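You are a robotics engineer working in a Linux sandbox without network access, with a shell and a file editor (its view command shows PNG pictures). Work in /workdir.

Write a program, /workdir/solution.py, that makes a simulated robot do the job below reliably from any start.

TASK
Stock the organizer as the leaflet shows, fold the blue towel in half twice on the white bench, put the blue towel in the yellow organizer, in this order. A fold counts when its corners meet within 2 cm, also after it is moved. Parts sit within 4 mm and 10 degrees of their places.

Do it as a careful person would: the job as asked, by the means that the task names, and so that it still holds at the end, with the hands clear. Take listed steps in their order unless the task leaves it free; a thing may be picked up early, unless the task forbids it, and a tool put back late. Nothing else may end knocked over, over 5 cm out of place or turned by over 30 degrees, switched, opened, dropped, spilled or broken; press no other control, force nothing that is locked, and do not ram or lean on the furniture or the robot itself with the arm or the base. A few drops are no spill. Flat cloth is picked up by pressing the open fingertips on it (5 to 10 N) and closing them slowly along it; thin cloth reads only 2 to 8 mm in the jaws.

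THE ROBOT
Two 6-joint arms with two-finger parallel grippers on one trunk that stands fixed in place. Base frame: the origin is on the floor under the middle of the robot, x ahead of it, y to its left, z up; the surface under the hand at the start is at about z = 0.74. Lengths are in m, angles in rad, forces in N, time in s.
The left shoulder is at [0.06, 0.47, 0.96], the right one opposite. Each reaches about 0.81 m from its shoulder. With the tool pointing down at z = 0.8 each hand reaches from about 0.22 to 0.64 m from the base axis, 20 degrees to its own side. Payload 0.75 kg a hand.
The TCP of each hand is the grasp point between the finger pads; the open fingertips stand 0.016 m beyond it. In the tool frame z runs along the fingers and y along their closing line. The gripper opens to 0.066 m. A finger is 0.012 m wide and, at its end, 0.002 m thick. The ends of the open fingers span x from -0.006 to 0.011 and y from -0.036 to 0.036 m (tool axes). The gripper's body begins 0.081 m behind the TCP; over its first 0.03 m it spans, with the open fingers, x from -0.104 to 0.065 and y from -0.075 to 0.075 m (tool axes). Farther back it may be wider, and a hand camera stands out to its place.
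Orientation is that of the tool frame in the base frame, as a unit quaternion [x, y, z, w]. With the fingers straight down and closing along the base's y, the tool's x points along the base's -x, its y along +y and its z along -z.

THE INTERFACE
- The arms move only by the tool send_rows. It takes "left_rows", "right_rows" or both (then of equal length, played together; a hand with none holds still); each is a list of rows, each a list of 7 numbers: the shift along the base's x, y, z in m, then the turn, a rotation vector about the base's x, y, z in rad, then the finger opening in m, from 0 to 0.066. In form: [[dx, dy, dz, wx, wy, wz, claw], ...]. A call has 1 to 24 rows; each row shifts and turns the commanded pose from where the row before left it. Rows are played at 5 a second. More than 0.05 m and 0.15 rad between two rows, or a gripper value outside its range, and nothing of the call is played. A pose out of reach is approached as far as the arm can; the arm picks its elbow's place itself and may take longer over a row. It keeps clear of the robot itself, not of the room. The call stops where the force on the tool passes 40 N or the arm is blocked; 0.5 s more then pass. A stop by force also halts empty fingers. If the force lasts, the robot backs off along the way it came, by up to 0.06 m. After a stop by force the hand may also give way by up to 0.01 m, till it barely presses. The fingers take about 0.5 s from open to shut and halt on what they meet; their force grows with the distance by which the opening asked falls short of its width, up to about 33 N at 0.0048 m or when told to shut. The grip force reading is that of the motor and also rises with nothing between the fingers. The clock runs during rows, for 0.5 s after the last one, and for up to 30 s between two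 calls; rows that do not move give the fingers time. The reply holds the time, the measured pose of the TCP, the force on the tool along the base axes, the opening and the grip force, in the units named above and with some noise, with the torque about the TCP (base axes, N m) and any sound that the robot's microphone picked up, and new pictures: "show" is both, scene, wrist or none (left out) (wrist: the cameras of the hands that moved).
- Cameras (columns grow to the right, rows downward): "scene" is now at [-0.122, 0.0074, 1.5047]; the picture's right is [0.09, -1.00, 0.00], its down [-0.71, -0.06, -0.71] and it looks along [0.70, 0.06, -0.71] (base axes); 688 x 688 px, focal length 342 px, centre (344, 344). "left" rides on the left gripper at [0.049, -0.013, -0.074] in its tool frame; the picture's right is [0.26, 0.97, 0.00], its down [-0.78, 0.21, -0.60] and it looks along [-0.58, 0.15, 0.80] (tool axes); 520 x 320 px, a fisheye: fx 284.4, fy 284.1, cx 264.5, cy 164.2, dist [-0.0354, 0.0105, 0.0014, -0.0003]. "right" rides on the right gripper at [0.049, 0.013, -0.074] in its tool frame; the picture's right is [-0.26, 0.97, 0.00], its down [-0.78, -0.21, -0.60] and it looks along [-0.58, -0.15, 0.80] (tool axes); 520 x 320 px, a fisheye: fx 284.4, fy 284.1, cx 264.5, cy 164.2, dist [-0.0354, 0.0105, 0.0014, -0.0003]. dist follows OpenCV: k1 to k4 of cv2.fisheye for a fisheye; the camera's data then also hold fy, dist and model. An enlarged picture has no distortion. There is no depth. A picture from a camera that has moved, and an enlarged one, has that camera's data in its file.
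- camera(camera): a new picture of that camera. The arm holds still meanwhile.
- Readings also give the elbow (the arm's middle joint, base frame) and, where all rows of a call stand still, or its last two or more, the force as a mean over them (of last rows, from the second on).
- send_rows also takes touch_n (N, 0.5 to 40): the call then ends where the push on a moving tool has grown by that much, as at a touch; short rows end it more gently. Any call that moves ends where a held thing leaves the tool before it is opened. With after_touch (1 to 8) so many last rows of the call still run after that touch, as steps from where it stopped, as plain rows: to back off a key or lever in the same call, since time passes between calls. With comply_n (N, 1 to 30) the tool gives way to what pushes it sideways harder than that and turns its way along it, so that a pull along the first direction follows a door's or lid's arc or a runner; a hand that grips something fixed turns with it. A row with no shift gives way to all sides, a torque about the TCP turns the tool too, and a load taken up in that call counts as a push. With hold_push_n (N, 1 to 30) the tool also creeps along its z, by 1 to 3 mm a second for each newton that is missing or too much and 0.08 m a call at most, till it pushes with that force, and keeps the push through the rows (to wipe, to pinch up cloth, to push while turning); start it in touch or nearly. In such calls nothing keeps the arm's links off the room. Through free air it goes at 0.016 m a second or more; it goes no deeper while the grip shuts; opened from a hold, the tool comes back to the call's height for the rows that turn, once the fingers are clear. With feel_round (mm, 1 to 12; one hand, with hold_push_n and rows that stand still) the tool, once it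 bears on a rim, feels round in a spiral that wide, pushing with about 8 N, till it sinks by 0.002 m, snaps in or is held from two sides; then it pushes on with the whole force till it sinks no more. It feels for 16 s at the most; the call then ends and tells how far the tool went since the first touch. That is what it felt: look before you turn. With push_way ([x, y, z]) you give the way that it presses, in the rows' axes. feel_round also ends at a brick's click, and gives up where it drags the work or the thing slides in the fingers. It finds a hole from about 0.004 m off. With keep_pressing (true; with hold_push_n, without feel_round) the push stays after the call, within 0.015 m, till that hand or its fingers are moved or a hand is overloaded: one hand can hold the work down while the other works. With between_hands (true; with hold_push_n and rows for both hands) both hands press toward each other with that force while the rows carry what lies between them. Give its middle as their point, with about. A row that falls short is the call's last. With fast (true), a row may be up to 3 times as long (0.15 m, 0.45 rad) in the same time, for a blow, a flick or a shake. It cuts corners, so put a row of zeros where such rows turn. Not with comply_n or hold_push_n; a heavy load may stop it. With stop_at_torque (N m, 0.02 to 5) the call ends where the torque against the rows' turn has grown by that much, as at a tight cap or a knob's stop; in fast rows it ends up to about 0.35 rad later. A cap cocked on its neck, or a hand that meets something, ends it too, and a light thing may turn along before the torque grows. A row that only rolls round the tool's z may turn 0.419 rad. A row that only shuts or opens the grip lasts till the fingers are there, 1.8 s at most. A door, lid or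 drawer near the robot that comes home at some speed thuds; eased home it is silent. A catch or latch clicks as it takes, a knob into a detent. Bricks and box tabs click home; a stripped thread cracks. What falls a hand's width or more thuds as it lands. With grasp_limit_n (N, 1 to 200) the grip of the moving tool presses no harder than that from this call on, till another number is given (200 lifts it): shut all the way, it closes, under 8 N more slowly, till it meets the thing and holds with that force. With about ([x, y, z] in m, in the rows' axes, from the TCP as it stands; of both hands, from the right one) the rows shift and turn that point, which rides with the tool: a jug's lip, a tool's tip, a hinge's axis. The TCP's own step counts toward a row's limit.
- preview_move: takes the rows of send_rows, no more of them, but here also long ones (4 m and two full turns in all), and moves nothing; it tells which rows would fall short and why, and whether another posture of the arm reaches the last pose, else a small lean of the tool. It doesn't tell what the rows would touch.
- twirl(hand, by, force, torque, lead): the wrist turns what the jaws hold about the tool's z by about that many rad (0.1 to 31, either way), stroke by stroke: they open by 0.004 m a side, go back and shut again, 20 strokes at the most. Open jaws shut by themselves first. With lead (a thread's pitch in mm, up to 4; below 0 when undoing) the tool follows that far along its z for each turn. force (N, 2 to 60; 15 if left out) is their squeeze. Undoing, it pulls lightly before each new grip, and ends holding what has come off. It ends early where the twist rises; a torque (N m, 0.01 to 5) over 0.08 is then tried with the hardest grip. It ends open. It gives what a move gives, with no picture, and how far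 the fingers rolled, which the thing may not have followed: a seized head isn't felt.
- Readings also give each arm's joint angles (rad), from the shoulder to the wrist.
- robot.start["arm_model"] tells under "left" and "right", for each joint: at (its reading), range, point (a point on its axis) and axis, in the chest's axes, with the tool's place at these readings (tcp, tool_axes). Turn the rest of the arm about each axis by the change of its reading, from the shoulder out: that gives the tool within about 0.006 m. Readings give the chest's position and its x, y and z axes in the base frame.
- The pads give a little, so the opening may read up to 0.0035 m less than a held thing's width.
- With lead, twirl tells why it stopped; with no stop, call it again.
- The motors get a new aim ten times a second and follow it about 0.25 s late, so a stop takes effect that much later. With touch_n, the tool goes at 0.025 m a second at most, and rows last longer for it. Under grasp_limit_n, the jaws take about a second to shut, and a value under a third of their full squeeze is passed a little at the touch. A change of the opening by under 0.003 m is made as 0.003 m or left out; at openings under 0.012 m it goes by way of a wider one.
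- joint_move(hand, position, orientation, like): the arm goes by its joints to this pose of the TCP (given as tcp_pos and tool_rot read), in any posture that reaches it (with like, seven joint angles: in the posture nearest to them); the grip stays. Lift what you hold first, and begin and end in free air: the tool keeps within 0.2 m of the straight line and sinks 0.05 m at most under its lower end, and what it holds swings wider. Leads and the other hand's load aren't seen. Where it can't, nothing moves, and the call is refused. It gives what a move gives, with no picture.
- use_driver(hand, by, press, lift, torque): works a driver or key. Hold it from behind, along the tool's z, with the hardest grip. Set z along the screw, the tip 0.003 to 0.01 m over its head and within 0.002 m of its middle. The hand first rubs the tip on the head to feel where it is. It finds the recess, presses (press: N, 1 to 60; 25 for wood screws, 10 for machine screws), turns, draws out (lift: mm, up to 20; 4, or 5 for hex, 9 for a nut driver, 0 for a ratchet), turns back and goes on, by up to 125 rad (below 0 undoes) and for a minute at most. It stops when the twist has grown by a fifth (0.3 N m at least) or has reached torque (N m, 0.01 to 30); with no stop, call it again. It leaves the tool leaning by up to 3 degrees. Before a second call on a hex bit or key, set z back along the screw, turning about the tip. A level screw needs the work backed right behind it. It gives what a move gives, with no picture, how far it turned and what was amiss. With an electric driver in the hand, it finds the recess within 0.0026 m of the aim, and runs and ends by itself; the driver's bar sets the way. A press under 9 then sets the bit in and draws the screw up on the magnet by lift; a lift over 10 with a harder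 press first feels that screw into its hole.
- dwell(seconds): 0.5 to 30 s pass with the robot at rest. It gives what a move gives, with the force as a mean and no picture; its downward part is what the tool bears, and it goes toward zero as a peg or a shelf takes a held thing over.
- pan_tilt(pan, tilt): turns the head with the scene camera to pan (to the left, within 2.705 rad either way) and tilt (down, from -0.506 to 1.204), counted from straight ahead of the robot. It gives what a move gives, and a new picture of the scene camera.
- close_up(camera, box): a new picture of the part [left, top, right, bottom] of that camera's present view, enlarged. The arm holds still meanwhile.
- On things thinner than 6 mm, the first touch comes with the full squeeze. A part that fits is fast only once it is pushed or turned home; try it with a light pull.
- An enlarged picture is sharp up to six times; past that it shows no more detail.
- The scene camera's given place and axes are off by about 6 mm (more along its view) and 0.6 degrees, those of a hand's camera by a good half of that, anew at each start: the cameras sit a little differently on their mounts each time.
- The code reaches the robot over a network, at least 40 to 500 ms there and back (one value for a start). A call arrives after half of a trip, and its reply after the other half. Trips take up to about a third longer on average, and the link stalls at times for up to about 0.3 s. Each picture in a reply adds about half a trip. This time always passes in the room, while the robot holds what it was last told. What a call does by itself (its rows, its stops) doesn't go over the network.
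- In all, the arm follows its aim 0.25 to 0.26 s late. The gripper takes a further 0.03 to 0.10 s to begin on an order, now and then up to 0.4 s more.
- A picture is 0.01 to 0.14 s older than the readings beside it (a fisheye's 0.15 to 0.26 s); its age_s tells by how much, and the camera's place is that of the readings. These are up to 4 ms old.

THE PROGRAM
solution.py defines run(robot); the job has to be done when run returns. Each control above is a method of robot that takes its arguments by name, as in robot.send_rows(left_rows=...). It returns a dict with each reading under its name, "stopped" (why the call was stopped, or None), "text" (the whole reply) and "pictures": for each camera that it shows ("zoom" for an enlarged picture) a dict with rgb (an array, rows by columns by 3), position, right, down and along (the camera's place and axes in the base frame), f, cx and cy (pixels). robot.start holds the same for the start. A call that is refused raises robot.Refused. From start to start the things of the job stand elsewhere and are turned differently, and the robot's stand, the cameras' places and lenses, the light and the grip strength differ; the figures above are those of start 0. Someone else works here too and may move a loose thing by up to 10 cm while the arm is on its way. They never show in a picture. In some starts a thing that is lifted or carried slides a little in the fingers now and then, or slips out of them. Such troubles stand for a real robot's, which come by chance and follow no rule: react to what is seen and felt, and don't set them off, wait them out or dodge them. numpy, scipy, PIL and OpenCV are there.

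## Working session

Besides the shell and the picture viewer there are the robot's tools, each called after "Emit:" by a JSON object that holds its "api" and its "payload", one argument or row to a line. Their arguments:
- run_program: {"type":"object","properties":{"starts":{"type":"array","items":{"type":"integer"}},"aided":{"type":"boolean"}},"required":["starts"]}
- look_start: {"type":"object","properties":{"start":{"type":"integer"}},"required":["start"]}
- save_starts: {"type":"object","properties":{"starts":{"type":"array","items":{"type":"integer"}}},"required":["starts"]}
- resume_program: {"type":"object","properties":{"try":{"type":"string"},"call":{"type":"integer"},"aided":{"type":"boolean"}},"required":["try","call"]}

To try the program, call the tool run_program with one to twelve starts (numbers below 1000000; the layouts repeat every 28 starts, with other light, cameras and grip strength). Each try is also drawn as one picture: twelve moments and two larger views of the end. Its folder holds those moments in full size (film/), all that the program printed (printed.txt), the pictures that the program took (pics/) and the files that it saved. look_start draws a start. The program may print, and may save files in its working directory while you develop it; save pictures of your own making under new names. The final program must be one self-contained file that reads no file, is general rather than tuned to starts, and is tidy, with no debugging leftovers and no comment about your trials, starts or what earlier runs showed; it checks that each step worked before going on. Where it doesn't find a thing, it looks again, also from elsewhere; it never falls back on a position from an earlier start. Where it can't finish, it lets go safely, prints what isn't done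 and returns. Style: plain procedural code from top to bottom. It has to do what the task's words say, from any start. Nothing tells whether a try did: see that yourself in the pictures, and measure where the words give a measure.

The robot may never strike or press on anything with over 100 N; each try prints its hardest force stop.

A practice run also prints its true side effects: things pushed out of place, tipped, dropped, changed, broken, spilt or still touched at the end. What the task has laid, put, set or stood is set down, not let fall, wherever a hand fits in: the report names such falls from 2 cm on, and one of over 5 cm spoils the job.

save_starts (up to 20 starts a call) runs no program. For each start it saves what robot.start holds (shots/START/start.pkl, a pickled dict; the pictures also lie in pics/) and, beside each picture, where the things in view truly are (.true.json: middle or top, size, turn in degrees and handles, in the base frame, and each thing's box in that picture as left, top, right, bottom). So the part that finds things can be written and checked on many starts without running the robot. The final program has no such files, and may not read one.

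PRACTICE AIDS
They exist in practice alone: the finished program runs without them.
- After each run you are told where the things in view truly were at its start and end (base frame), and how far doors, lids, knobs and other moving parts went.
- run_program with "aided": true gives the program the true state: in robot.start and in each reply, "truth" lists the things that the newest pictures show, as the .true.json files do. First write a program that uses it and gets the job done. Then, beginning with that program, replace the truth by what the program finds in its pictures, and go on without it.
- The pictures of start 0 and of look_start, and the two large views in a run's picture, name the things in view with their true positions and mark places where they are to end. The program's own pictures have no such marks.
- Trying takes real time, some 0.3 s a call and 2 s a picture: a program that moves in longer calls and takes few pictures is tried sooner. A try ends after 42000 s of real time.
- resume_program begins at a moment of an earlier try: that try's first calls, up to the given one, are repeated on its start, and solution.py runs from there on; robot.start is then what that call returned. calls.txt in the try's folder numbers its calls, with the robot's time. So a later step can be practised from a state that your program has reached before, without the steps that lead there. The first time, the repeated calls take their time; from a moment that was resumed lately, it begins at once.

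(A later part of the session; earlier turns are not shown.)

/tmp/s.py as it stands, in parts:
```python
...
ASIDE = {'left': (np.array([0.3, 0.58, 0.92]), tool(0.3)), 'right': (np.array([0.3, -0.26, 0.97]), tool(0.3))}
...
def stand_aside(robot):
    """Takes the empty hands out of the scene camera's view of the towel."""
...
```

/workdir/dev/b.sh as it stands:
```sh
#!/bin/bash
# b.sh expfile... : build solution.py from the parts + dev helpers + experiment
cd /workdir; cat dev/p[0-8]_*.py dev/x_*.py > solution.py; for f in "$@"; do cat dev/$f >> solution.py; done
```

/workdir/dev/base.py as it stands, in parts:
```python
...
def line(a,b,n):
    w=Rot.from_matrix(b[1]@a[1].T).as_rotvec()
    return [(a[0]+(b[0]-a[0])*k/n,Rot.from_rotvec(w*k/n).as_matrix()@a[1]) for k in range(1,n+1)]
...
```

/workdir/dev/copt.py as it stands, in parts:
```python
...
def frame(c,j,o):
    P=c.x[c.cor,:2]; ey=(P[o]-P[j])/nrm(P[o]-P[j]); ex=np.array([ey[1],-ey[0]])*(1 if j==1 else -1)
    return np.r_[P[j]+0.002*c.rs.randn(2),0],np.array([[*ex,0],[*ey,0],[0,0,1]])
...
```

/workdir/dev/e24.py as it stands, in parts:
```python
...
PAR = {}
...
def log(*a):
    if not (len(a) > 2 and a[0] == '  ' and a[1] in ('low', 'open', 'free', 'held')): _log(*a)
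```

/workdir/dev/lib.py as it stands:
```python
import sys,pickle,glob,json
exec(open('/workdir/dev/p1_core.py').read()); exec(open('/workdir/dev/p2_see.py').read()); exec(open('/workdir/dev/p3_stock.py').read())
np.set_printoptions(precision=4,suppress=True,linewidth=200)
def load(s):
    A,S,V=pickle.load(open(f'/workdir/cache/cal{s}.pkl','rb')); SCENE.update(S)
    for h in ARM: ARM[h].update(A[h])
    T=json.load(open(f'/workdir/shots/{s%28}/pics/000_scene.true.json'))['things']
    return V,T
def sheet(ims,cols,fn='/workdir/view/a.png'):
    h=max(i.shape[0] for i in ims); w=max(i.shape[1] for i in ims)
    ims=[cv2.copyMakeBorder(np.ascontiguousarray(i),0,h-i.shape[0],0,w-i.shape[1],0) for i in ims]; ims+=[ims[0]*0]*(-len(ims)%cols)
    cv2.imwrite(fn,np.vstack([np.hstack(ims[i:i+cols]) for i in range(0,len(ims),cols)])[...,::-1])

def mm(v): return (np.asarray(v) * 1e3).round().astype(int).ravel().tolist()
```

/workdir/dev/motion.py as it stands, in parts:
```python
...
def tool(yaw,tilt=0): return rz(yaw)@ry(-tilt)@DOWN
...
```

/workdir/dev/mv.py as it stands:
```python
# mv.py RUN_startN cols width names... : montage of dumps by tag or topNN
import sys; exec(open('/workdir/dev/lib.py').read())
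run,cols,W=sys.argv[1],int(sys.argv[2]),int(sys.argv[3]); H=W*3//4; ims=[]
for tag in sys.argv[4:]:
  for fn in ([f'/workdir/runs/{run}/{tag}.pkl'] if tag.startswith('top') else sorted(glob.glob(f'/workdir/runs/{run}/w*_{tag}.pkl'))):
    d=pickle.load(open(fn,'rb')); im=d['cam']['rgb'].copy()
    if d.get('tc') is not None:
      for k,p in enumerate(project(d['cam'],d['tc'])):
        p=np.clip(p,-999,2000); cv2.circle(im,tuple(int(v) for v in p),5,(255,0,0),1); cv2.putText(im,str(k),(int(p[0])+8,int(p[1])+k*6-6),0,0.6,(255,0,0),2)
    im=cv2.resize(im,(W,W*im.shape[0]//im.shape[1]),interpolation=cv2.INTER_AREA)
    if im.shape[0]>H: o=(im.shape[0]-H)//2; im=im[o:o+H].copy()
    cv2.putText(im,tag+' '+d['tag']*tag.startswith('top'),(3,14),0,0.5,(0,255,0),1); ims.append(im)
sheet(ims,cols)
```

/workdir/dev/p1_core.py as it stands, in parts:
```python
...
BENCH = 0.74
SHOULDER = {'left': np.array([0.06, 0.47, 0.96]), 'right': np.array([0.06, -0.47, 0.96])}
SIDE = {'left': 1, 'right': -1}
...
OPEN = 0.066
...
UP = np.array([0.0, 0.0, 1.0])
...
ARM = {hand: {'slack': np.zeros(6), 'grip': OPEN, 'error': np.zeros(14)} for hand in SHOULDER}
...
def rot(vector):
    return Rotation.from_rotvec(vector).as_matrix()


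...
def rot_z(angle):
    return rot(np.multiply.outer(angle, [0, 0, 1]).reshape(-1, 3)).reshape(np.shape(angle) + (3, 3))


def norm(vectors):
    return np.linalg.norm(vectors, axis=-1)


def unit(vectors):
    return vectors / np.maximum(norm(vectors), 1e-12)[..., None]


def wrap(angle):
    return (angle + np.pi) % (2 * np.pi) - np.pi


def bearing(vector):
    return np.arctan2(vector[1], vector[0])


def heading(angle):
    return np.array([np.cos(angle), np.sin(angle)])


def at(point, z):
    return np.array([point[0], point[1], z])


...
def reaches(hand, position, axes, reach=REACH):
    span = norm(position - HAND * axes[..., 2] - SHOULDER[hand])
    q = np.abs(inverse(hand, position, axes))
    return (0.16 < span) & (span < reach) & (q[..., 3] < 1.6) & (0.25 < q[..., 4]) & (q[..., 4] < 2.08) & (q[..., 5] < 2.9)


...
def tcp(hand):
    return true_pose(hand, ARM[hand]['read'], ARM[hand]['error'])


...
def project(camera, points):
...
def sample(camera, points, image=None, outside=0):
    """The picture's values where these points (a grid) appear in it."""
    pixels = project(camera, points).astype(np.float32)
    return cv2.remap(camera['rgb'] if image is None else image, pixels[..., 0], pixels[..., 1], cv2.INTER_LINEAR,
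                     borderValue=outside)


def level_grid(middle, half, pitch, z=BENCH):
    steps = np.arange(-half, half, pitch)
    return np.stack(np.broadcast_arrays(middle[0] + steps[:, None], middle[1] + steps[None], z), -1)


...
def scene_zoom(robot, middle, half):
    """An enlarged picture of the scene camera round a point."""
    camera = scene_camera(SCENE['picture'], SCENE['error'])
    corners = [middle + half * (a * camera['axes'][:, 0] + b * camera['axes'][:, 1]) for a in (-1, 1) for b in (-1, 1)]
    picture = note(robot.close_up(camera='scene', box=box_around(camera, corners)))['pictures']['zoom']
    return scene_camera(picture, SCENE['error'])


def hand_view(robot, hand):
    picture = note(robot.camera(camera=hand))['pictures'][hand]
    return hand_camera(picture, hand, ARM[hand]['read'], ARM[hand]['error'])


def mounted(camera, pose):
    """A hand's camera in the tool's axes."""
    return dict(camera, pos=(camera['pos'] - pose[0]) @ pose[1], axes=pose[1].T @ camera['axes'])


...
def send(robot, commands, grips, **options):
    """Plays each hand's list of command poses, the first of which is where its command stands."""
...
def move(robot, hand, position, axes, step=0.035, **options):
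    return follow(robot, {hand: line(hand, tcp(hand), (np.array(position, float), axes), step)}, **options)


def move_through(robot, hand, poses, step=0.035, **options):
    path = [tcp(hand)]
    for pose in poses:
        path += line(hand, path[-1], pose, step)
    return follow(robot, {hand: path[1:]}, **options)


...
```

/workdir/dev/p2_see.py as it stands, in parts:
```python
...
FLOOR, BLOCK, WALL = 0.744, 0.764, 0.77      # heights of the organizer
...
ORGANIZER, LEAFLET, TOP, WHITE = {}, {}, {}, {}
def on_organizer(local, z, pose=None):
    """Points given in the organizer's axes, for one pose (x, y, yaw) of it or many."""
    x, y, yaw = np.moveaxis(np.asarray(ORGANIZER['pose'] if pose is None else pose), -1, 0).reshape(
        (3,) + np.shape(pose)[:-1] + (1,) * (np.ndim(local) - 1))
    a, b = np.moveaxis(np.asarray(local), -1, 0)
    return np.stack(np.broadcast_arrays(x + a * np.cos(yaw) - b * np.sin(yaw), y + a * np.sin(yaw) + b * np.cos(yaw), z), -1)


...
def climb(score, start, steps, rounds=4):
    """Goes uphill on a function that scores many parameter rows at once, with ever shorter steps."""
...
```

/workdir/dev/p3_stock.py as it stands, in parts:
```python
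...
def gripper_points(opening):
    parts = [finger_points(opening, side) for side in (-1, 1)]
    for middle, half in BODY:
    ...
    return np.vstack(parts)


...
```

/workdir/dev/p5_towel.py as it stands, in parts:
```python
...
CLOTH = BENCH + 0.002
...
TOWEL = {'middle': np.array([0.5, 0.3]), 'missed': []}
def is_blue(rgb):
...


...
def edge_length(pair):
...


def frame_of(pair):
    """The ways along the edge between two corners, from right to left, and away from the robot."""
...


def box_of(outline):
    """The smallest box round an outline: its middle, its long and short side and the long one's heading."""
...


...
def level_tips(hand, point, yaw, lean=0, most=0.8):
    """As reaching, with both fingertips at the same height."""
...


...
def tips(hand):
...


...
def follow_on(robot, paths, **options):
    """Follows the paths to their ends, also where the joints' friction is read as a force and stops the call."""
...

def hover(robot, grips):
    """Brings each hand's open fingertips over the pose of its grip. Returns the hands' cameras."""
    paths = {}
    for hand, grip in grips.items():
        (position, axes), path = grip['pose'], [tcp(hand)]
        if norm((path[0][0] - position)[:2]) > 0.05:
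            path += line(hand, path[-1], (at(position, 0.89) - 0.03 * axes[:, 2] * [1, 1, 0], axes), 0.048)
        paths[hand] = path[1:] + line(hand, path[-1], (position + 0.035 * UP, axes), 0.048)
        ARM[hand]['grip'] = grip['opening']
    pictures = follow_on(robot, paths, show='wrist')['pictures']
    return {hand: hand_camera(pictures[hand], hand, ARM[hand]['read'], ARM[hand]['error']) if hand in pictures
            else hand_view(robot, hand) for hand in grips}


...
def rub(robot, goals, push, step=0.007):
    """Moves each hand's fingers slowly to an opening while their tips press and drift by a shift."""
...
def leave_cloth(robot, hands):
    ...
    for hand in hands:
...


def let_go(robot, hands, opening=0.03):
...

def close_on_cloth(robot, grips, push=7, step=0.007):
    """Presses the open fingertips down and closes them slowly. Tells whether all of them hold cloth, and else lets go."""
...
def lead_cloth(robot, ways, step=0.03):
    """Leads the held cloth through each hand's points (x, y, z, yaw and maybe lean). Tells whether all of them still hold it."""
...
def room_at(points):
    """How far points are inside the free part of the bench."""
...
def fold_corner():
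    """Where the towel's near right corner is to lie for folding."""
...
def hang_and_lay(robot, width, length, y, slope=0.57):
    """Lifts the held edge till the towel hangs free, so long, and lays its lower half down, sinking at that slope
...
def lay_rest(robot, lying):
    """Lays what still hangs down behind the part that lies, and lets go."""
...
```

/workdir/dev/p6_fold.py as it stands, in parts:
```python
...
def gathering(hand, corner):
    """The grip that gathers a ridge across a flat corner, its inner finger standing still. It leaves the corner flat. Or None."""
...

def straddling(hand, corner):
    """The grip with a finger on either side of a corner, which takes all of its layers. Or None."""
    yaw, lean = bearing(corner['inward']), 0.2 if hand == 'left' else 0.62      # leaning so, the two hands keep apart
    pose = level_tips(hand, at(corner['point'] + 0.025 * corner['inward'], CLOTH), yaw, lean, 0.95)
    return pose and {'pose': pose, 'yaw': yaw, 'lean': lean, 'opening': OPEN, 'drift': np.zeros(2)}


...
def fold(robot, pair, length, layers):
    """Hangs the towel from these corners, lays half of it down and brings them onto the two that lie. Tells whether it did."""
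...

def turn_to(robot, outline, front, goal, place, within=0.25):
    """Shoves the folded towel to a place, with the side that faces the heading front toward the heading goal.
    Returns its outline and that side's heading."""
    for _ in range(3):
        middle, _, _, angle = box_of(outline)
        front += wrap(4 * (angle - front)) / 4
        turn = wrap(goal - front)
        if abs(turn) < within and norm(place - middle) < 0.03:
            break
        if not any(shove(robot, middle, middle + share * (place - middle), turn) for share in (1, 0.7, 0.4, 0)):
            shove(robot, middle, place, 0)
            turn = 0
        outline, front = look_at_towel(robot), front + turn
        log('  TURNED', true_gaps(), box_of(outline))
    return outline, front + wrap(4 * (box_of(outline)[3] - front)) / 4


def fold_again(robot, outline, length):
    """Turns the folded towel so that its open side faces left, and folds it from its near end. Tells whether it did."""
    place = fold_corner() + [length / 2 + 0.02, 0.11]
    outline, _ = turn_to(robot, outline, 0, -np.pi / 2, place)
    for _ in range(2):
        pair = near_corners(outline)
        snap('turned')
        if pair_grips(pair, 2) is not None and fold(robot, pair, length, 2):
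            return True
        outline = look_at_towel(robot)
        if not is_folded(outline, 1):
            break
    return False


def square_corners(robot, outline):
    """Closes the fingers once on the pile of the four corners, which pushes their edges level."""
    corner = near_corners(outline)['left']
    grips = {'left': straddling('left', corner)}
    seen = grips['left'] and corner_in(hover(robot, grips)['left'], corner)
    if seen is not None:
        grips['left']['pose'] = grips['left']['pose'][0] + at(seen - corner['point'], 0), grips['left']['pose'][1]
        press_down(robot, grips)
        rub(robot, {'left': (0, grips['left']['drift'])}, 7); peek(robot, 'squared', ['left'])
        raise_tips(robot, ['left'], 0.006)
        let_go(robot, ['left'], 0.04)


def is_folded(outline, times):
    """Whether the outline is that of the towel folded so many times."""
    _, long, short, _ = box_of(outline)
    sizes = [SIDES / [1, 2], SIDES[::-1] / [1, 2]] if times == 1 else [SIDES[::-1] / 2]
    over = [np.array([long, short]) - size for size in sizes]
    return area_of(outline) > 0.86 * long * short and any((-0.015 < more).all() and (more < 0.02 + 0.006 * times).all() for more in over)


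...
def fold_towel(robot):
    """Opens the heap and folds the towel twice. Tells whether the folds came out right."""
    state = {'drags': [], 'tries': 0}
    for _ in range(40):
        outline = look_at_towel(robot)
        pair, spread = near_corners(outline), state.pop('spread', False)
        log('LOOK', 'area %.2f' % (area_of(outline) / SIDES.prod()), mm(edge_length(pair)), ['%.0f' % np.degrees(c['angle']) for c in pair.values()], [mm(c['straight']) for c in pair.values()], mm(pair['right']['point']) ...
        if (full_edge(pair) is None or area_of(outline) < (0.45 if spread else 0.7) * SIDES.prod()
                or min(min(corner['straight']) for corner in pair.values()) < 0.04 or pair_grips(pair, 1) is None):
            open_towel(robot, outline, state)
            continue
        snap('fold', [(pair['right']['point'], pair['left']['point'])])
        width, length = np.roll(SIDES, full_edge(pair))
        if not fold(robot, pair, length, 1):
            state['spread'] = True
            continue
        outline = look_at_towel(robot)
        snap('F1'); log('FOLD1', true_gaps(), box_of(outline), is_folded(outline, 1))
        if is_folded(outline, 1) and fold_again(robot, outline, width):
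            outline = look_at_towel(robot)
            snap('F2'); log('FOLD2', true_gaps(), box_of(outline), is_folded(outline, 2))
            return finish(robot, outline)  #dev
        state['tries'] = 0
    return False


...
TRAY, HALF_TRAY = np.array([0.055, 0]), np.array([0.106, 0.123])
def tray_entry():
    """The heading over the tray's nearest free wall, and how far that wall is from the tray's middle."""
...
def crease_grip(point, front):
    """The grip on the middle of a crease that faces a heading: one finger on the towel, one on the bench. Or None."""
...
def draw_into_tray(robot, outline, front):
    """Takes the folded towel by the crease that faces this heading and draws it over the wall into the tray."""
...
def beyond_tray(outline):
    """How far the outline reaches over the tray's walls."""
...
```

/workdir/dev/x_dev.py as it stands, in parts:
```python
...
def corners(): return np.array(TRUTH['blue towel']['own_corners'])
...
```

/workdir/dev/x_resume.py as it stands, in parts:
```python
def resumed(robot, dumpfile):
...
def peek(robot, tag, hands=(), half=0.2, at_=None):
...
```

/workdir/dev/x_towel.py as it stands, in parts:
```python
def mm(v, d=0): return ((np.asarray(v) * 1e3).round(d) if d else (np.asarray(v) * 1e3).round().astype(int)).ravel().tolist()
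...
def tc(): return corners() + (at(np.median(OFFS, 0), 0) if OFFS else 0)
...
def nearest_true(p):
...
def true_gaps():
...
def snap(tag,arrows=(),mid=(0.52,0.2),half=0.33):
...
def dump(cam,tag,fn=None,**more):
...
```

View /workdir/view/a.png

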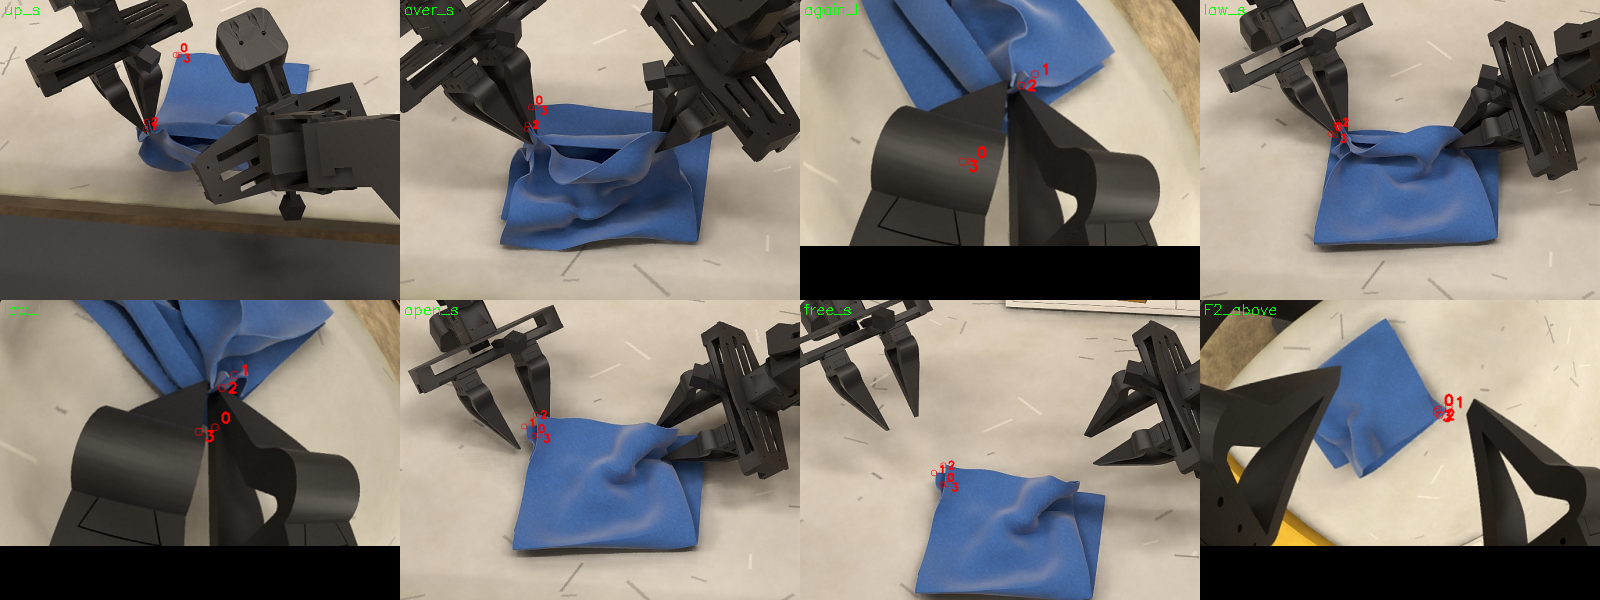

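```bash
cd /workdir
cp dev/p6_fold.py dev/old_p6_045.py
python3 - <<'E'
s=open('dev/p6_fold.py').read()
a=s.index('def straddling'); b=s.index('def turn_to')
new='''def straddling(hand, corner, lean, inset=0.025):
    """The grip with a finger on either side of a corner, which takes all of its layers. Or None."""
    yaw = bearing(corner['inward'])
    pose = level_tips(hand, at(corner['point'] + inset * corner['inward'], CLOTH), yaw, lean, 0.95)
    return pose and {'pose': pose, 'yaw': yaw, 'lean': lean, 'opening': OPEN, 'drift': np.zeros(2)}


def pair_grips(pair, layers):
    """Both hands' grips for two flat corners, or None."""
    leans = {'left': 0.2, 'right': 0.62}         # which keep the hands apart on the narrow towel
    grips = {hand: gathering(hand, corner) if layers == 1 else straddling(hand, corner, leans[hand]) for hand, corner in pair.items()}
    return grips if all(grips[hand] and room_at(pair[hand]['point']) > -0.002 for hand in ARM) else None


def take_flat(robot, corners, grips, push, step):
    """Looks at flat corners from close by and takes them. Tells whether it did, and notes in each grip where its corner was."""
    for hand, camera in hover(robot, grips).items():
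        seen = corner_in(camera, corners[hand])
        dump(camera, 'over_' + hand[0]); log('   over', hand, seen is not None and (mm(seen - corners[hand]['point']), nearest_true(at(seen, CLOTH))))
        if seen is None or norm(seen - corners[hand]['point']) > 0.02:
            return False
        position, axes = grips[hand]['pose']
        grips[hand].update(pose=(position + at(seen - corners[hand]['point'], 0), axes), corner=seen)
    return close_on_cloth(robot, grips, push, step)


def places_on(lying, grips, width):
    """Where the fingertips go to lay the held corners on the lying ones."""
    places = {hand: lying[hand]['point'] + (grips[hand]['held'] - [0, 0.007]) @ np.array(frame_of(lying)) for hand in ARM}
    middle, way = (places['left'] + places['right']) / 2, unit(places['left'] - places['right'])
    return {hand: middle + SIDE[hand] * width / 2 * way for hand in ARM}


def fold_first(robot, pair, length):
    """Hangs the towel from these corners, lays half of it down and brings them onto the two that lie. Tells whether it did."""
    grips, level = pair_grips(pair, 1), CLOTH + 0.004
    if not take_flat(robot, pair, grips, 12, 0.007):
        return False
    for hand, grip in grips.items():
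        grip['held'] = np.array(frame_of(pair)) @ (tips(hand)[:2] - grip['corner'])
    log('   held', *[mm(grip['held']) for grip in grips.values()]); peek(robot, 'held', list(ARM))
    width, hanging = norm((tips('left') - tips('right'))[:2]) - 0.001, length - np.mean([grip['held'][1] for grip in grips.values()])
    lying = hang_and_lay(robot, width, hanging, fold_corner()[1] + edge_length(pair) / 2 + 0.01)
    if lying is None or abs(edge_length(lying) - edge_length(pair)) > 0.03:
        lay_rest(robot, lying)
        return False
    places, ahead = places_on(lying, grips, width), frame_of(lying)[1]
    yaws = {hand: ARM[hand]['yaw'] + bearing(ahead) for hand in ARM}
    if not lead_cloth(robot, {hand: [[*(places[hand] + more * ahead), level + z, yaws[hand]]
                                     for more, z in ((0.06, 0.07), (0.012, 0.034), (-0.003, 0.016))] for hand in ARM}):
        lay_rest(robot, lying)
        return False
    for hand in ARM:
        camera = hand_view(robot, hand)
        seen = corner_in(camera, lying[hand])
        dump(camera, 'again_' + hand[0]); log('   again', hand, seen is not None and (mm(seen - lying[hand]['point']), nearest_true(at(seen, CLOTH))))
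        lying[hand]['point'] = lying[hand]['point'] if seen is None else seen
    places = places_on(lying, grips, width)
    for z in (0.006, 0):
        lead_cloth(robot, {hand: [[*places[hand], level + z, yaws[hand]]] for hand in ARM}, 0.012)
    log('   placed', *[mm(tips(h) - at(places[h], level)) for h in places], nearest_true(tips('left'))); peek(robot, 'low1', list(ARM))
    rub(robot, {hand: (grip['opening'] + 0.004, -1.08 * rot_z(yaws[hand] - grip['yaw'])[:2, :2] @ grip['drift'])
                for hand, grip in grips.items()}, 7)
    leave_cloth(robot, list(ARM))
    TOWEL['middle'] = (lying['left']['point'] + lying['right']['point']) / 2 + length / 4 * ahead
    return True


def far_end(camera, guess, width):
    """The far left corner (x, y, heading) of the half that lies, from its far edge and the sides next to it. Or None."""
    blue = is_blue(camera['rgb'])
    bare = ~blue & (cv2.GaussianBlur(camera['rgb'], (0, 0), 1).mean(2) > 0.45 * WHITE['scene'].mean())
    shades = cv2.GaussianBlur(np.dstack([blue, bare]).astype(np.float32), (0, 0), 2)
    marks = np.array([(0, -y, 1, 0, 1) for y in np.arange(0.004, width - 0.02, 0.004)]
                     + [(-x, y, 0, side, weight * (1.5 - x / 0.06)) for x in np.arange(0.004, 0.08, 0.004)
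                        for y, side, weight in ((0, 1, 1), (-width, -1, 0.4))])

    def score(poses):
        inside, outside = (sample(camera, on_organizer(marks[:, :2] + way * marks[:, 2:4], CLOTH + 0.002, poses), shades)
                           for way in (-0.0025, 0.0025))
        return (inside[..., 0] * outside[..., 1]) @ marks[:, 4]

    steps = np.meshgrid(np.arange(-0.06, 0.061, 0.004), np.arange(-0.04, 0.041, 0.004), np.arange(-0.45, 0.46, 0.05))
    poses = guess + np.stack(steps, -1).reshape(-1, 3)
    pose, best = climb(score, poses[np.argmax(score(poses))], [0.002, 0.002, 0.025])
    log('   far end', mm(pose), '%.1f' % best, nearest_true(at(pose, CLOTH)))
    return pose if best > 14 else None


def stroke(robot, corner):
    """Strokes over the folded towel toward its far edge, which lays a flap down that has stayed standing."""
    poses = [level_tips('left', on_organizer((x, -0.05), BENCH + z, corner), corner[2])
             for x, z in ((-0.085, 0.04), (-0.085, 0.022), (-0.03, 0.02), (0.01, 0.016), (0.02, 0.05))]
    if all(poses):
        hover(robot, {'left': {'pose': poses[0], 'opening': OPEN}}, None)
        move_through(robot, 'left', poses[1:], 0.015)


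def fold_second(robot, pair, length, breadth):
    """Takes both layers by the near corners and turns them over onto the far ones, like a page. Tells whether it did."""
    def lead(frame, stations, step=0.02):
        """A station is the way ahead in the frame, the height and each hand's outward yaw and lean."""
        return lead_cloth(robot, {hand: [[*on_organizer((x, -0.02 - k * width), BENCH + z, frame),
                                          frame[2] + SIDE[hand] * turns[k][0], turns[k][1]] for x, z, *turns in stations]
                                  for k, hand in enumerate(ARM)}, step)

    def look(guess):
        camera = scene_zoom(robot, on_organizer((-0.05, -0.07), CLOTH + 0.02, guess), 0.17); dump(camera, 'up_s')
        return far_end(camera, guess, breadth)

    if not take_flat(robot, pair, pair_grips(pair, 2), 7, 0.011):
        return False
    width = norm((tips('left') - tips('right'))[:2]) - 0.01
    crease = np.array([max(TOP['edges'][0] + 0.03, 0.305), pair['left']['point'][1], -0.15])
    held = lead(crease, [(tips('left')[0] - crease[0] - 0.005, 0.05, (-0.35, 0), (-0.95, 0.68)), (-0.025, 0.12, (0.85, -0.4), (-0.75, 0.68))])
    corner = look(crease + [length / 2, 0, 0.1]) if held else None
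    crease[2] = 0.05 if corner is None else corner[2]
    held = held and lead(crease, [(0.01, 0.115, (0.8, -0.55), (0.2, 0.3)), (0.06, 0.07, (0.9, -0.65), (0.9, -0.3))])
    corner = look(crease + [length / 2, 0, 0]) if held and corner is None else corner
    if held and corner is not None:
        for x, z in ((-0.04, 0.04), (-0.02, 0.013)):
            lead(corner, [(x, z, (0.75, -0.78), (1.15, -0.6))], 0.013)
        tell(robot, corner, 'low', list(ARM))
    send(robot, {hand: [ARM[hand]['read']] * 3 for hand in ARM}, {hand: [0.012, 0.03] for hand in ARM})
    follow(robot, {hand: line(hand, tcp(hand), (tcp(hand)[0] + 0.03 * (UP - tcp(hand)[1][:, 2]), tcp(hand)[1]), 0.015) for hand in ARM})
    leave_cloth(robot, list(ARM))
    if not held or corner is None:
        return False
    tell(robot, corner, 'free', [])
    move(robot, 'right', *ASIDE['right'], 0.048)
    stroke(robot, corner)
    TOWEL['middle'] = on_organizer((-length / 4, -breadth / 2), 0, corner)[:2]
    return True


'''
s=s[:a]+new+s[b:]
s=s.replace("if pair_grips(pair, 2) is not None and fold(robot, pair, length, 2):","if pair_grips(pair, 2) is not None and fold_second(robot, pair, length, box_of(outline)[2] - 0.003):")
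s=s.replace("if not fold(robot, pair, length, 1):","if not fold_first(robot, pair, length):")
a=s.index('def square_corners'); b=s.index('def is_folded'); s=s[:a]+s[b:]
open('dev/p6_fold.py','w').write(s)
s=open('dev/p5_towel.py').read()
s=s.replace('''def hover(robot, grips):''','''def hover(robot, grips, show='wrist'):''')
s=s.replace('''    pictures = follow_on(robot, paths, show='wrist')['pictures']
''','''    if not show:
        return follow_on(robot, paths)
    pictures = follow_on(robot, paths, show=show)['pictures']
''')
open('dev/p5_towel.py','w').write(s)
E
cat >> dev/x_resume.py <<'E'
def tell(robot, corner, tag, hands):
    def rel(p): return str(mm((p[:2] - corner[:2]) @ rot_z(corner[2])[:2, :2]) + mm(p[2] - BENCH)).replace(' ', '')
    dump(scene_zoom(robot, on_organizer((-0.06, -0.07), CLOTH + 0.02, corner), 0.17), tag + '_s')
    for h in hands: dump(hand_view(robot, h), tag + '_' + h[0])
    log('      ' + tag, *[rel(tips(h)) for h in ARM if 'tip' in ARM[h]], '|', *[rel(p) for p in (tc() if 'blue towel' in TRUTH else [])])
def spread4():
    if 'blue towel' not in TRUTH: return ''
    T = tc(); return 'MAX %d' % (1e3 * norm(T[:, None] - T).max())
def from_above(robot, outline, tag, hand='left'):
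    middle = at(box_of(outline)[0], CLOTH); yaw = bearing(middle - SHOULDER[hand]); axes = tool(yaw, -0.3)
    mount = ARM[hand]['camera']; position = middle + [0, 0, 0.27] - 0.08 * at(heading(yaw), 0) - axes @ mount['pos']
    while not reaches(hand, position, axes) and position[0] > 0.2:
        position = position - 0.01 * at(heading(yaw), 0); axes = rot(-0.035 * at(heading(yaw + np.pi / 2), 0)) @ axes
    move(robot, hand, position, axes, 0.048, grip=OPEN); dump(hand_view(robot, hand), tag + '_above')
E
cat > dev/e25.py <<'E'

VAR = ['']; PAR = {}
def pop():
    Q = json.load(open('/workdir/dev/queue.json'))
    if 'mock' not in os.getcwd(): json.dump(Q[1:], open('/workdir/dev/queue.json', 'w'))
    return Q[int(os.environ.get('V', 0))]
def show(robot, tag):
    outline = look_at_towel(robot); snap(tag); log(tag, spread4(), true_gaps(), box_of(outline)); return outline
def pile_of(outline, front):
    way = heading(front + np.pi / 4)
    return {'point': outline[np.argmax(outline @ way)], 'inward': -way}
def draw_by_pile(robot, outline, front):
    (entry, half), tray, pile = tray_entry(), on_organizer(TRAY, 0)[:2], pile_of(outline, front)
    grips = {'right': straddling('right', pile, 0, PAR.get('inset', 0.03))}
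    if grips['right'] is None or not take_flat(robot, {'right': pile}, grips, 7, 0.011):
        return False
    peek(robot, 'T1', ['right'])
    stations = ((-half - 0.03, 0.795), (-half + 0.03, 0.8), (0.03, 0.79), (0.075, 0.775), (0.085, FLOOR + 0.012))
    lead_cloth(robot, {'right': [[*tips('right')[:2], 0.775, ARM['right']['yaw']]]
                       + [[*(tray + along * heading(entry)), z, wrap(entry + np.pi)] for along, z in stations]}, 0.02)
    peek(robot, 'T3', ['right'])
    let_go(robot, ['right'], 0.045)
    TOWEL['middle'] = tray
    return True
def finish(robot, outline):
    from_above(robot, outline, 'F2')
    (entry, half), tray = tray_entry(), on_organizer(TRAY, 0)[:2]
    if PAR.get('T', 2) == 2:
        place = tray - (half + 0.15) * heading(entry) - [0.03, 0]
        outline, front = turn_to(robot, outline, 0, entry - 0.4 - np.pi / 4, place, 0.3); snap('staged'); log('staged', spread4(), true_gaps())
        draw_by_pile(robot, outline, front)
    else:
        place = tray - (half + 0.125) * heading(entry)
        while crease_grip(place + 0.11 * heading(entry) + [0.02, 0.02], entry) is None and place[0] > 0.4: place = place - [0.01, 0]
        outline, front = turn_to(robot, outline, np.pi, entry, place, 0.2); snap('staged'); log('staged', spread4(), true_gaps())
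        draw_into_tray(robot, outline, front)
    outline = look_at_towel(robot); snap('T', mid=(0.52, -0.15)); log('PUT', spread4(), true_gaps(), box_of(outline), mm(beyond_tray(outline)))
    from_above(robot, outline, 'T', 'right')
    return True
def run(robot):
    v = VAR[0] = pop(); resumed(robot, '026_start0/top02.pkl' if 'all' in v else '026_start0/top03.pkl'); log('VARIANT', v); PAR.update(eval('dict(%s)' % v.split(':')[1]))
    for h in ARM: ARM[h]['camera'] = mounted(hand_view(robot, h), tcp(h))
    try:
        if 'all' in v: return fold_towel(robot)
        if fold_again(robot, look_at_towel(robot), 0.297): finish(robot, show(robot, 'F2'))
    except GiveUp as e: log('GIVEUP', e)
E
cat > dev/t25.py <<'E'
_run = run
def rect(x0, y0, x1, y1, turn=0):
    P = np.array([(x0, y0), (x1, y0), (x1, y1), (x0, y1)]); P = P.mean(0) + (P - P.mean(0)) @ rot_z(turn)[:2, :2].T
    return np.vstack([np.linspace(a, b, int(norm(a - b) / 0.002), endpoint=False) for a, b in zip(P, np.roll(P, -1, 0))])
def far_end(camera, guess, width): return guess + [0, 0, 0.03]
def run(robot):
    global look_at_towel, towel_outline, corner_in, shove
    D = pickle.load(open('/workdir/runs/026_start0/top02.pkl', 'rb')); TOP.update(D['top'])
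    import inspect
    S = {'now': rect(0.29, 0.01, 0.62, 0.305) if 'all' in pop() else rect(0.31, 0.0, 0.48, 0.3)}
    def look_at_towel(robot):
        stand_aside(robot); TOWEL['camera'] = D['cam']; return S['now']
    _shove = shove
    def shove(robot, point, end, turn, level=CLOTH):
        ok = _shove(robot, point, end, turn, level)
        if ok: S['now'] = end + (S['now'] - point) @ rot_z(turn)[:2, :2].T
        return ok
    def after(name, now):
        f = globals()[name]
        def g(*a, **k): r = f(*a, **k); S['now'] = now; return r
        globals()[name] = g
    after('fold_first', rect(0.31, 0.0, 0.48, 0.3)); after('fold_second', rect(0.31, 0.03, 0.46, 0.197))
    for n in ('draw_into_tray', 'draw_by_pile'):
        if n in globals(): after(n, rect(0.48, -0.31, 0.65, -0.16))
    towel_outline = lambda cam: rect(0.31, 0.0, 0.48, 0.3)
    corner_in = lambda cam, corner, w=0: corner['point'] + 0.002
    _run(robot)
_fo = follow
def follow(robot, paths, grip=None, **o):
    if len(paths) == 2:
        G = gripper_points(0.03)[::3]; g = [cKDTree(a[0] + G @ a[1].T).query(b[0] + G @ b[1].T)[0].min() for a, b in zip(paths['left'], paths['right'])]
        if min(g) < 0.035: log('      PATHGAP', mm(g), mm(paths['left'][-1][0]), mm(paths['right'][-1][0]))
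    return _fo(robot, paths, grip, **o)
E
echo '["b:T=2", "c:T=1"]' > dev/queue.json
dev/b.sh e25.py t25.py; for V in 0 1; do V=$V python3 dev/mock.py 0 | tail -3; grep -E "PATHGAP|REACH|STOP|shoved|TURNED|PUT" /tmp/mock/999_start0/log.txt | cut -c1-200 | tail -22; done;  dev/b.sh e25.py
```

```text
mock ok: calls 57 sim s 114 pics 19
15    shoved left [6, -2, -6] [-7, 11, 0] [-0.4  0.4  0.6]
23   TURNED  (array([0.4551, 0.12  ]), 0.29999998211860657, 0.17000000178813934, np.float64(3.141592653589793))
84    shoved left [5, -3, -3] [3, 9, 2] [-0.4  0.4  0.6]
90   TURNED  (array([0.4943, 0.0361]), 0.16700001060962677, 0.15000003576278687, np.float64(2.1095241876507993))
112 PUT MAX 257  (array([ 0.565, -0.235]), 0.16999998688697815, 0.15000000596046448, np.float64(3.141592653589793)) [-9]
mock ok: calls 56 sim s 111 pics 19
15    shoved left [6, -2, -6] [-7, 11, 0] [-0.4  0.4  0.6]
23   TURNED  (array([0.4551, 0.12  ]), 0.29999998211860657, 0.17000000178813934, np.float64(3.141592653589793))
80    shoved left [4, -4, -3] [8, -6, 3] [-0.4  0.4  0.6]
87   TURNED  (array([0.5281, 0.0114]), 0.16700005531311035, 0.15000000596046448, np.float64(0.1533296688380627))
109 PUT MAX 257  (array([ 0.565, -0.235]), 0.16999998688697815, 0.15000000596046448, np.float64(3.141592653589793)) [-9]
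```

Emit:
{"api": "resume_program", "payload": {
  "try": "026_start0",
  "call": 90,
  "aided": true
}}

```text
start 0: the program ran to its end; ended at 335 s after 60 calls; force stops 0; side effects: none; picture: runs/046_start0/film.png
truly, at the start (base frame, m): yellow organizer middle [0.462, 0.026, 0.755], turned -81.0 degrees; brass pipe nipple middle [0.318, -0.196, 0.759], turned -177.0 degrees; brass pipe nipple middle [0.632, -0.241, 0.765], turned 127.0 degrees; brass pipe nipple middle [0.553, -0.187, 0.772], turned 106.0 degrees; brass pipe nipple middle [0.576, -0.286, 0.778], turned -31.0 degrees; brass pipe nipple middle [0.661, -0.173, 0.784], turned -54.0 degrees; brass pipe nipple middle [0.438, -0.279, 0.791], turned -87.0 degrees; black pipe nipple middle [0.552, -0.35, 0.759], turned -84.0 degrees; black pipe nipple middle [0.343, -0.355, 0.765], turned -179.0 degrees; black pipe nipple middle [0.451, -0.177, 0.772], turned -65.0 degrees; black pipe nipple middle [0.296, -0.277, 0.778], turned 66.0 degrees; black pipe nipple middle [0.35, -0.257, 0.784], turned 119.0 degrees; black pipe nipple middle [0.504, -0.215, 0.791], turned 176.0 degrees; blue towel middle [0.475, 0.37, 0.755], its own corners [[0.439, 0.372, 0.741], [0.402, 0.289, 0.764], [0.508, 0.244, 0.741], [0.585, 0.468, 0.741]], 36% lying open; white bench top [0.595, 0.215, 0.74], turned -90.0 degrees; yellow organizer top [0.516, 0.034, 0.744], turned -81.0 degrees
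truly, at the end (base frame, m): yellow organizer middle [0.509, -0.238, 0.755], turned -81.0 degrees; brass pipe nipple middle [0.318, -0.196, 0.759], turned -177.0 degrees; brass pipe nipple middle [0.654, -0.355, 0.765], turned 128.0 degrees; brass pipe nipple middle [0.58, -0.367, 0.772], turned 111.0 degrees; brass pipe nipple middle [0.601, -0.364, 0.778], turned -8.0 degrees; brass pipe nipple middle [0.694, -0.348, 0.784], turned -63.0 degrees; brass pipe nipple middle [0.456, -0.387, 0.791], turned -92.0 degrees; black pipe nipple middle [0.557, -0.373, 0.759], turned -83.0 degrees; black pipe nipple middle [0.341, -0.359, 0.765], turned 176.0 degrees; black pipe nipple middle [0.485, -0.386, 0.772], turned -69.0 degrees; black pipe nipple middle [0.296, -0.277, 0.778], turned 66.0 degrees; black pipe nipple middle [0.374, -0.403, 0.784], turned 113.0 degrees; black pipe nipple middle [0.532, -0.378, 0.791], turned 171.0 degrees; blue towel middle [0.512, -0.128, 0.762], its own corners [[0.503, -0.109, 0.741], [0.408, -0.087, 0.743], [0.588, -0.311, 0.752], [0.536, -0.103, 0.741]], 36% lying open; white bench top [0.595, 0.215, 0.74], turned -90.0 degrees; yellow organizer top [0.564, -0.229, 0.744], turned -81.0 degrees
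```

```bash
cd /workdir; R=$(ls runs | tail -1); tail -n +8 runs/$R/log.txt | cut -c1-200; python3 dev/mv.py $R 4 400 low_s free_s F2_above top03 T1_r T3_s T3_r T_above
```

```text
222     down ([1, -2, -2], [-11, -10, -4]) ([2, 4, -1], [16, -4, -3])
232     closed ('left', 0.0027, 'c1[-13,13,14]') ('right', 0.0032, 'c2[-30,117,24]')
236    far end [451, 143, -28] 29.7 c3[-2,0,-1]
246       low [-24,-21,16] [-24,-114,17] | [-7,2,2] [-19,-10,35] [-14,-8,29] [-6,2,1]
261       free | [16,-15,4] [66,-65,1] [40,-39,19] [16,-15,1]
276 TOP 1 F2 0.27 [466, 128, 744, 529, 86, 741, 497, 108, 748, 466, 128, 741]
276 F2 MAX 75 2-0[31,-20,4] 2-1[-32,22,7] 0-3[0,0,3] 2-3[31,-20,7] (array([0.4302, 0.048 ]), 0.18906839191913605, 0.16882185637950897, np.float64(3.0617906320514052))
287     down ([1, -1, -2], [-13, -2, -4])
296    shoved left [3, -18, 0] [-38, -9, 16] [-14.8  10.3  21.5]
301   TURNED 2-0[-44,6,2] 2-1[32,5,4] 0-3[-1,0,2] 2-3[-45,6,4] (array([0.5003, 0.0234]), 0.19999289512634277, 0.17092598974704742, np.float64(0.46337534899827837))
301 TOP 2 staged 0.27 [506, -61, 743, 430, -60, 741, 462, -55, 745, 507, -61, 741]
301 staged MAX 77 2-0[-44,6,2] 2-1[32,5,4] 0-3[-1,0,2] 2-3[-45,6,4]
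305    over right ([-1, 0], 'c1[0,-1,-1]')
308     down ([3, 4, 1], [15, -12, 0])
318     closed ('right', 0.002, 'c2[-10,-11,-1]')
318    T1 [502, -60, 743, 404, -39, 741, 432, -38, 742, 503, -61, 741] [0.002] 2-1[28,1,1] 0-3[-1,1,2]
324    T3 [511, -112, 741, 416, -90, 743, 591, -321, 750, 544, -106, 741] [0.0018] 3-0[33,6,0]
332 TOP 3 T 0.36 [511, -112, 741, 416, -90, 743, 596, -314, 752, 544, -106, 741]
332 PUT MAX 287 3-0[33,6,0] (array([ 0.5578, -0.155 ]), 0.3182373344898224, 0.1783239096403122, np.float64(2.1730372506978264)) [93]
```

View /workdir/view/a.png

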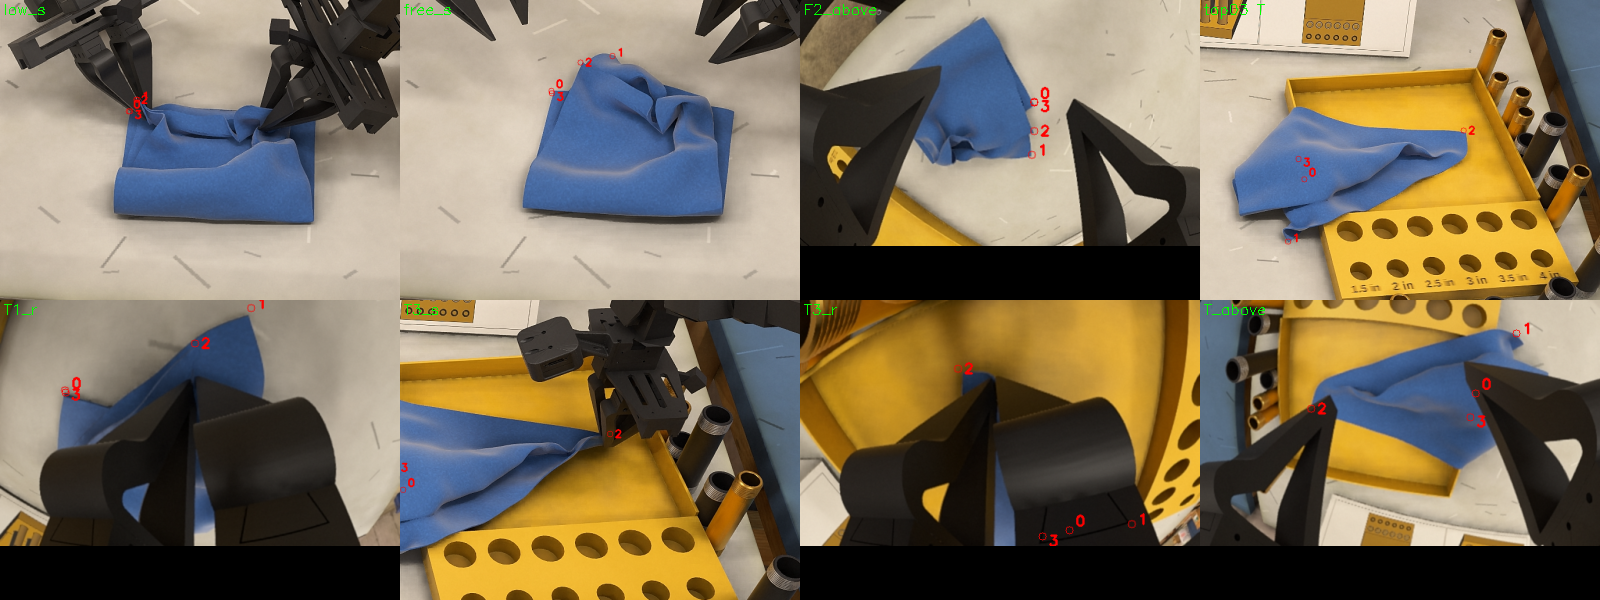

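```bash
cd /workdir; python3 - <<'E'
exec(open('/workdir/dev/lib.py').read())
ims=[]
for r,tags in (('046',['low_s','low_r','free_s']),('045',['low_s','low_r','open_r'])):
    for t in tags:
        d=pickle.load(open(glob.glob('/workdir/runs/%s_start0/w*_%s.pkl'%(r,t))[0],'rb')); im=d['cam']['rgb']
        if t.endswith('_s'):
            c=project(d['cam'],at(d['tc'][3][:2]+[-0.06,-0.09],0.76)); h=int(im.shape[0]*0.3); c=np.clip(c.astype(int),h,im.shape[0]-h); im=im[c[1]-h*3//4:c[1]+h*3//4,c[0]-h:c[0]+h]
        ims.append(cv2.resize(im,(520,520*im.shape[0]//im.shape[1])))
sheet(ims,3)
E
sed -n 110,122p runs/046_start0/calls.txt | cut -c1-200
```

```text
110 241.8 s send_rows
111 244.5 s send_rows
112 245.9 s send_rows
113 246.2 s close_up
114 246.6 s camera
115 247.0 s camera
116 257.9 s send_rows
117 259.5 s send_rows
118 261.1 s send_rows
119 261.4 s close_up
120 265.1 s send_rows
121 268.3 s send_rows
122 271.8 s send_rows
```

View /workdir/view/a.png

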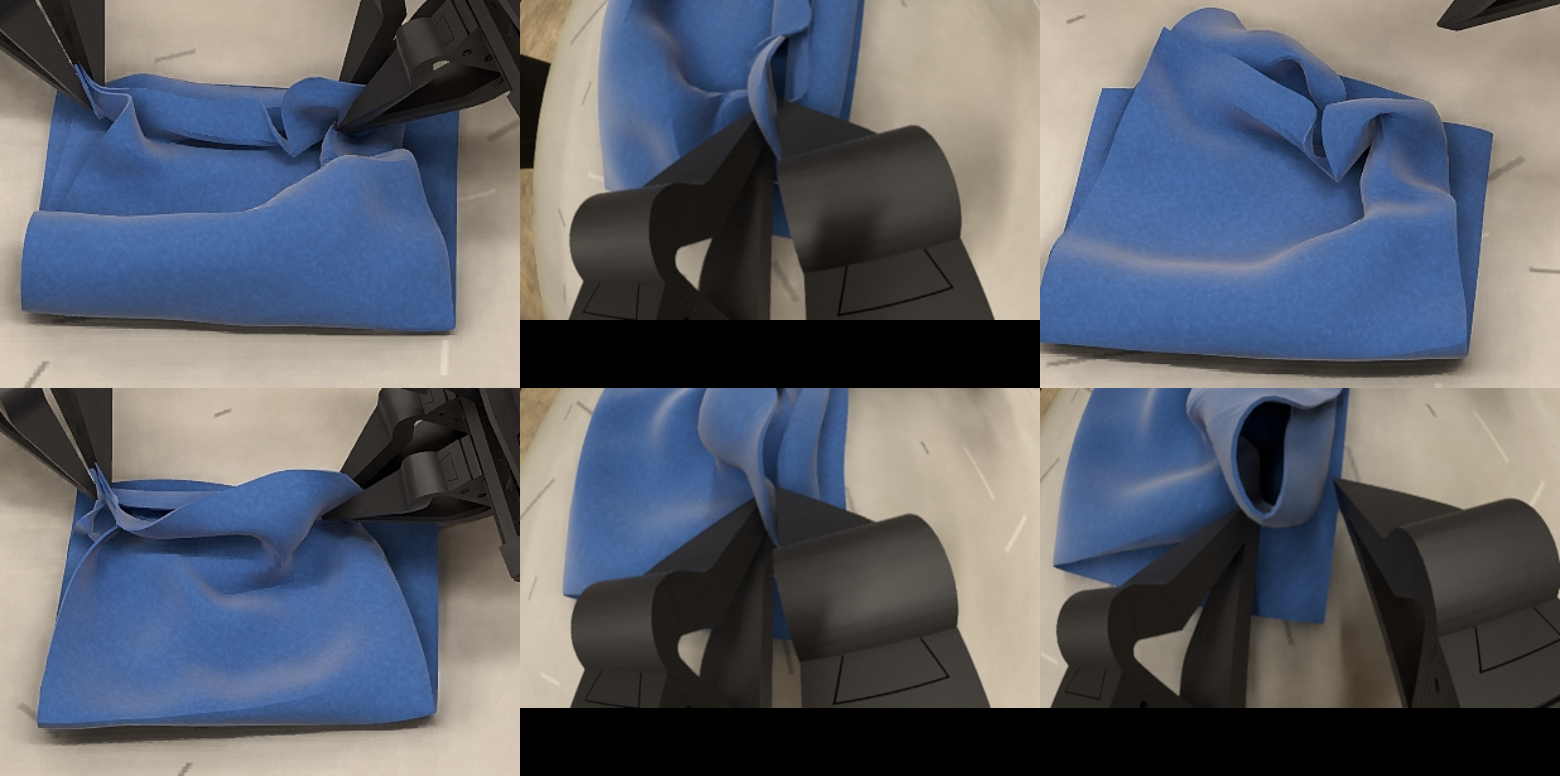

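```bash
cd /workdir; python3 - <<'E'
exec(open('/workdir/dev/lib.py').read())
ims=[]
for r,tags in (('046',['top00','up_s','low_s','free_s']),('045',['top00','up_s','low_s','free_s'])):
    for t in tags:
        d=pickle.load(open(glob.glob('/workdir/runs/%s_start0/*%s.pkl'%(r,t))[0],'rb'))
        g=level_grid((0.43,0.09),0.2,0.001,0.743); im=sample(d['cam'],g)[::-1,::-1].copy()
        for x in (0.3,0.35,0.4,0.45,0.5): cv2.line(im,(0,int(630-x*1e3)),(400,int(630-x*1e3)),(255,0,0),1); cv2.putText(im,str(x),(0,int(630-x*1e3)),0,0.4,(255,0,0))
        ims.append(im); print(r,t,{h:mm(p) for h,p in d['tips'].items()})
sheet(ims,4)
E
head -8 runs/046_start0/log.txt | cut -c1-200; head -8 runs/045_start0/log.txt | cut -c1-200
```

```text
046 top00 {}
046 up_s {'left': [274, 170, 857], 'right': [263, 69, 857]}
046 low_s {'left': [426, 123, 756], 'right': [423, 29, 757]}
046 free_s {}
045 top00 {}
045 up_s {'left': [272, 179, 857], 'right': [264, 76, 858]}
045 low_s {'left': [439, 184, 756], 'right': [433, 87, 764]}
045 free_s {}
195 VARIANT b:T=2
203     down ([0, -2, -3], [-6, -5, 1])
208    shoved left [4, -6, -1] [-19, 2, 9] [-13.7  10.1  15.7]
214   TURNED 1-2[13,7,9] 0-3[7,-1,7] (array([0.4617, 0.111 ]), 0.30463477969169617, 0.16633495688438416, np.float64(0.0012933922714241039))
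214 TOP 0 turned 0.5 [605, 195, 748, 320, 192, 750, 307, 185, 741, 598, 196, 741]
219    over left ([1, 1], 'c2[-3,1,-1]')
219    over right ([2, 2], 'c2[-27,154,-1]')
222     down ([1, -2, -2], [-11, -10, -4]) ([2, 4, -1], [16, -4, -3])
195 VARIANT b:
203     down ([0, -1, -3], [-8, -1, 3])
207    shoved left [3, -7, -1] [-22, -1, 5] [-14.1   9.6  15.9]
213   TURNED 1-2[14,6,8] 0-3[7,-2,7] (array([0.4591, 0.1106]), 0.30604809522628784, 0.16665107011795044, np.float64(3.0886025389579963))
213 TOP 0 turned 0.51 [608, 186, 748, 322, 199, 749, 308, 193, 741, 601, 188, 741]
219    over left ([0, 0], 'c2[-3,1,-1]')
219    over right ([2, -1], 'c2[-21,159,-1]')
222     down ([3, -3, -2], [-13, -14, -4]) ([1, 2, -1], [11, -1, -2])
```

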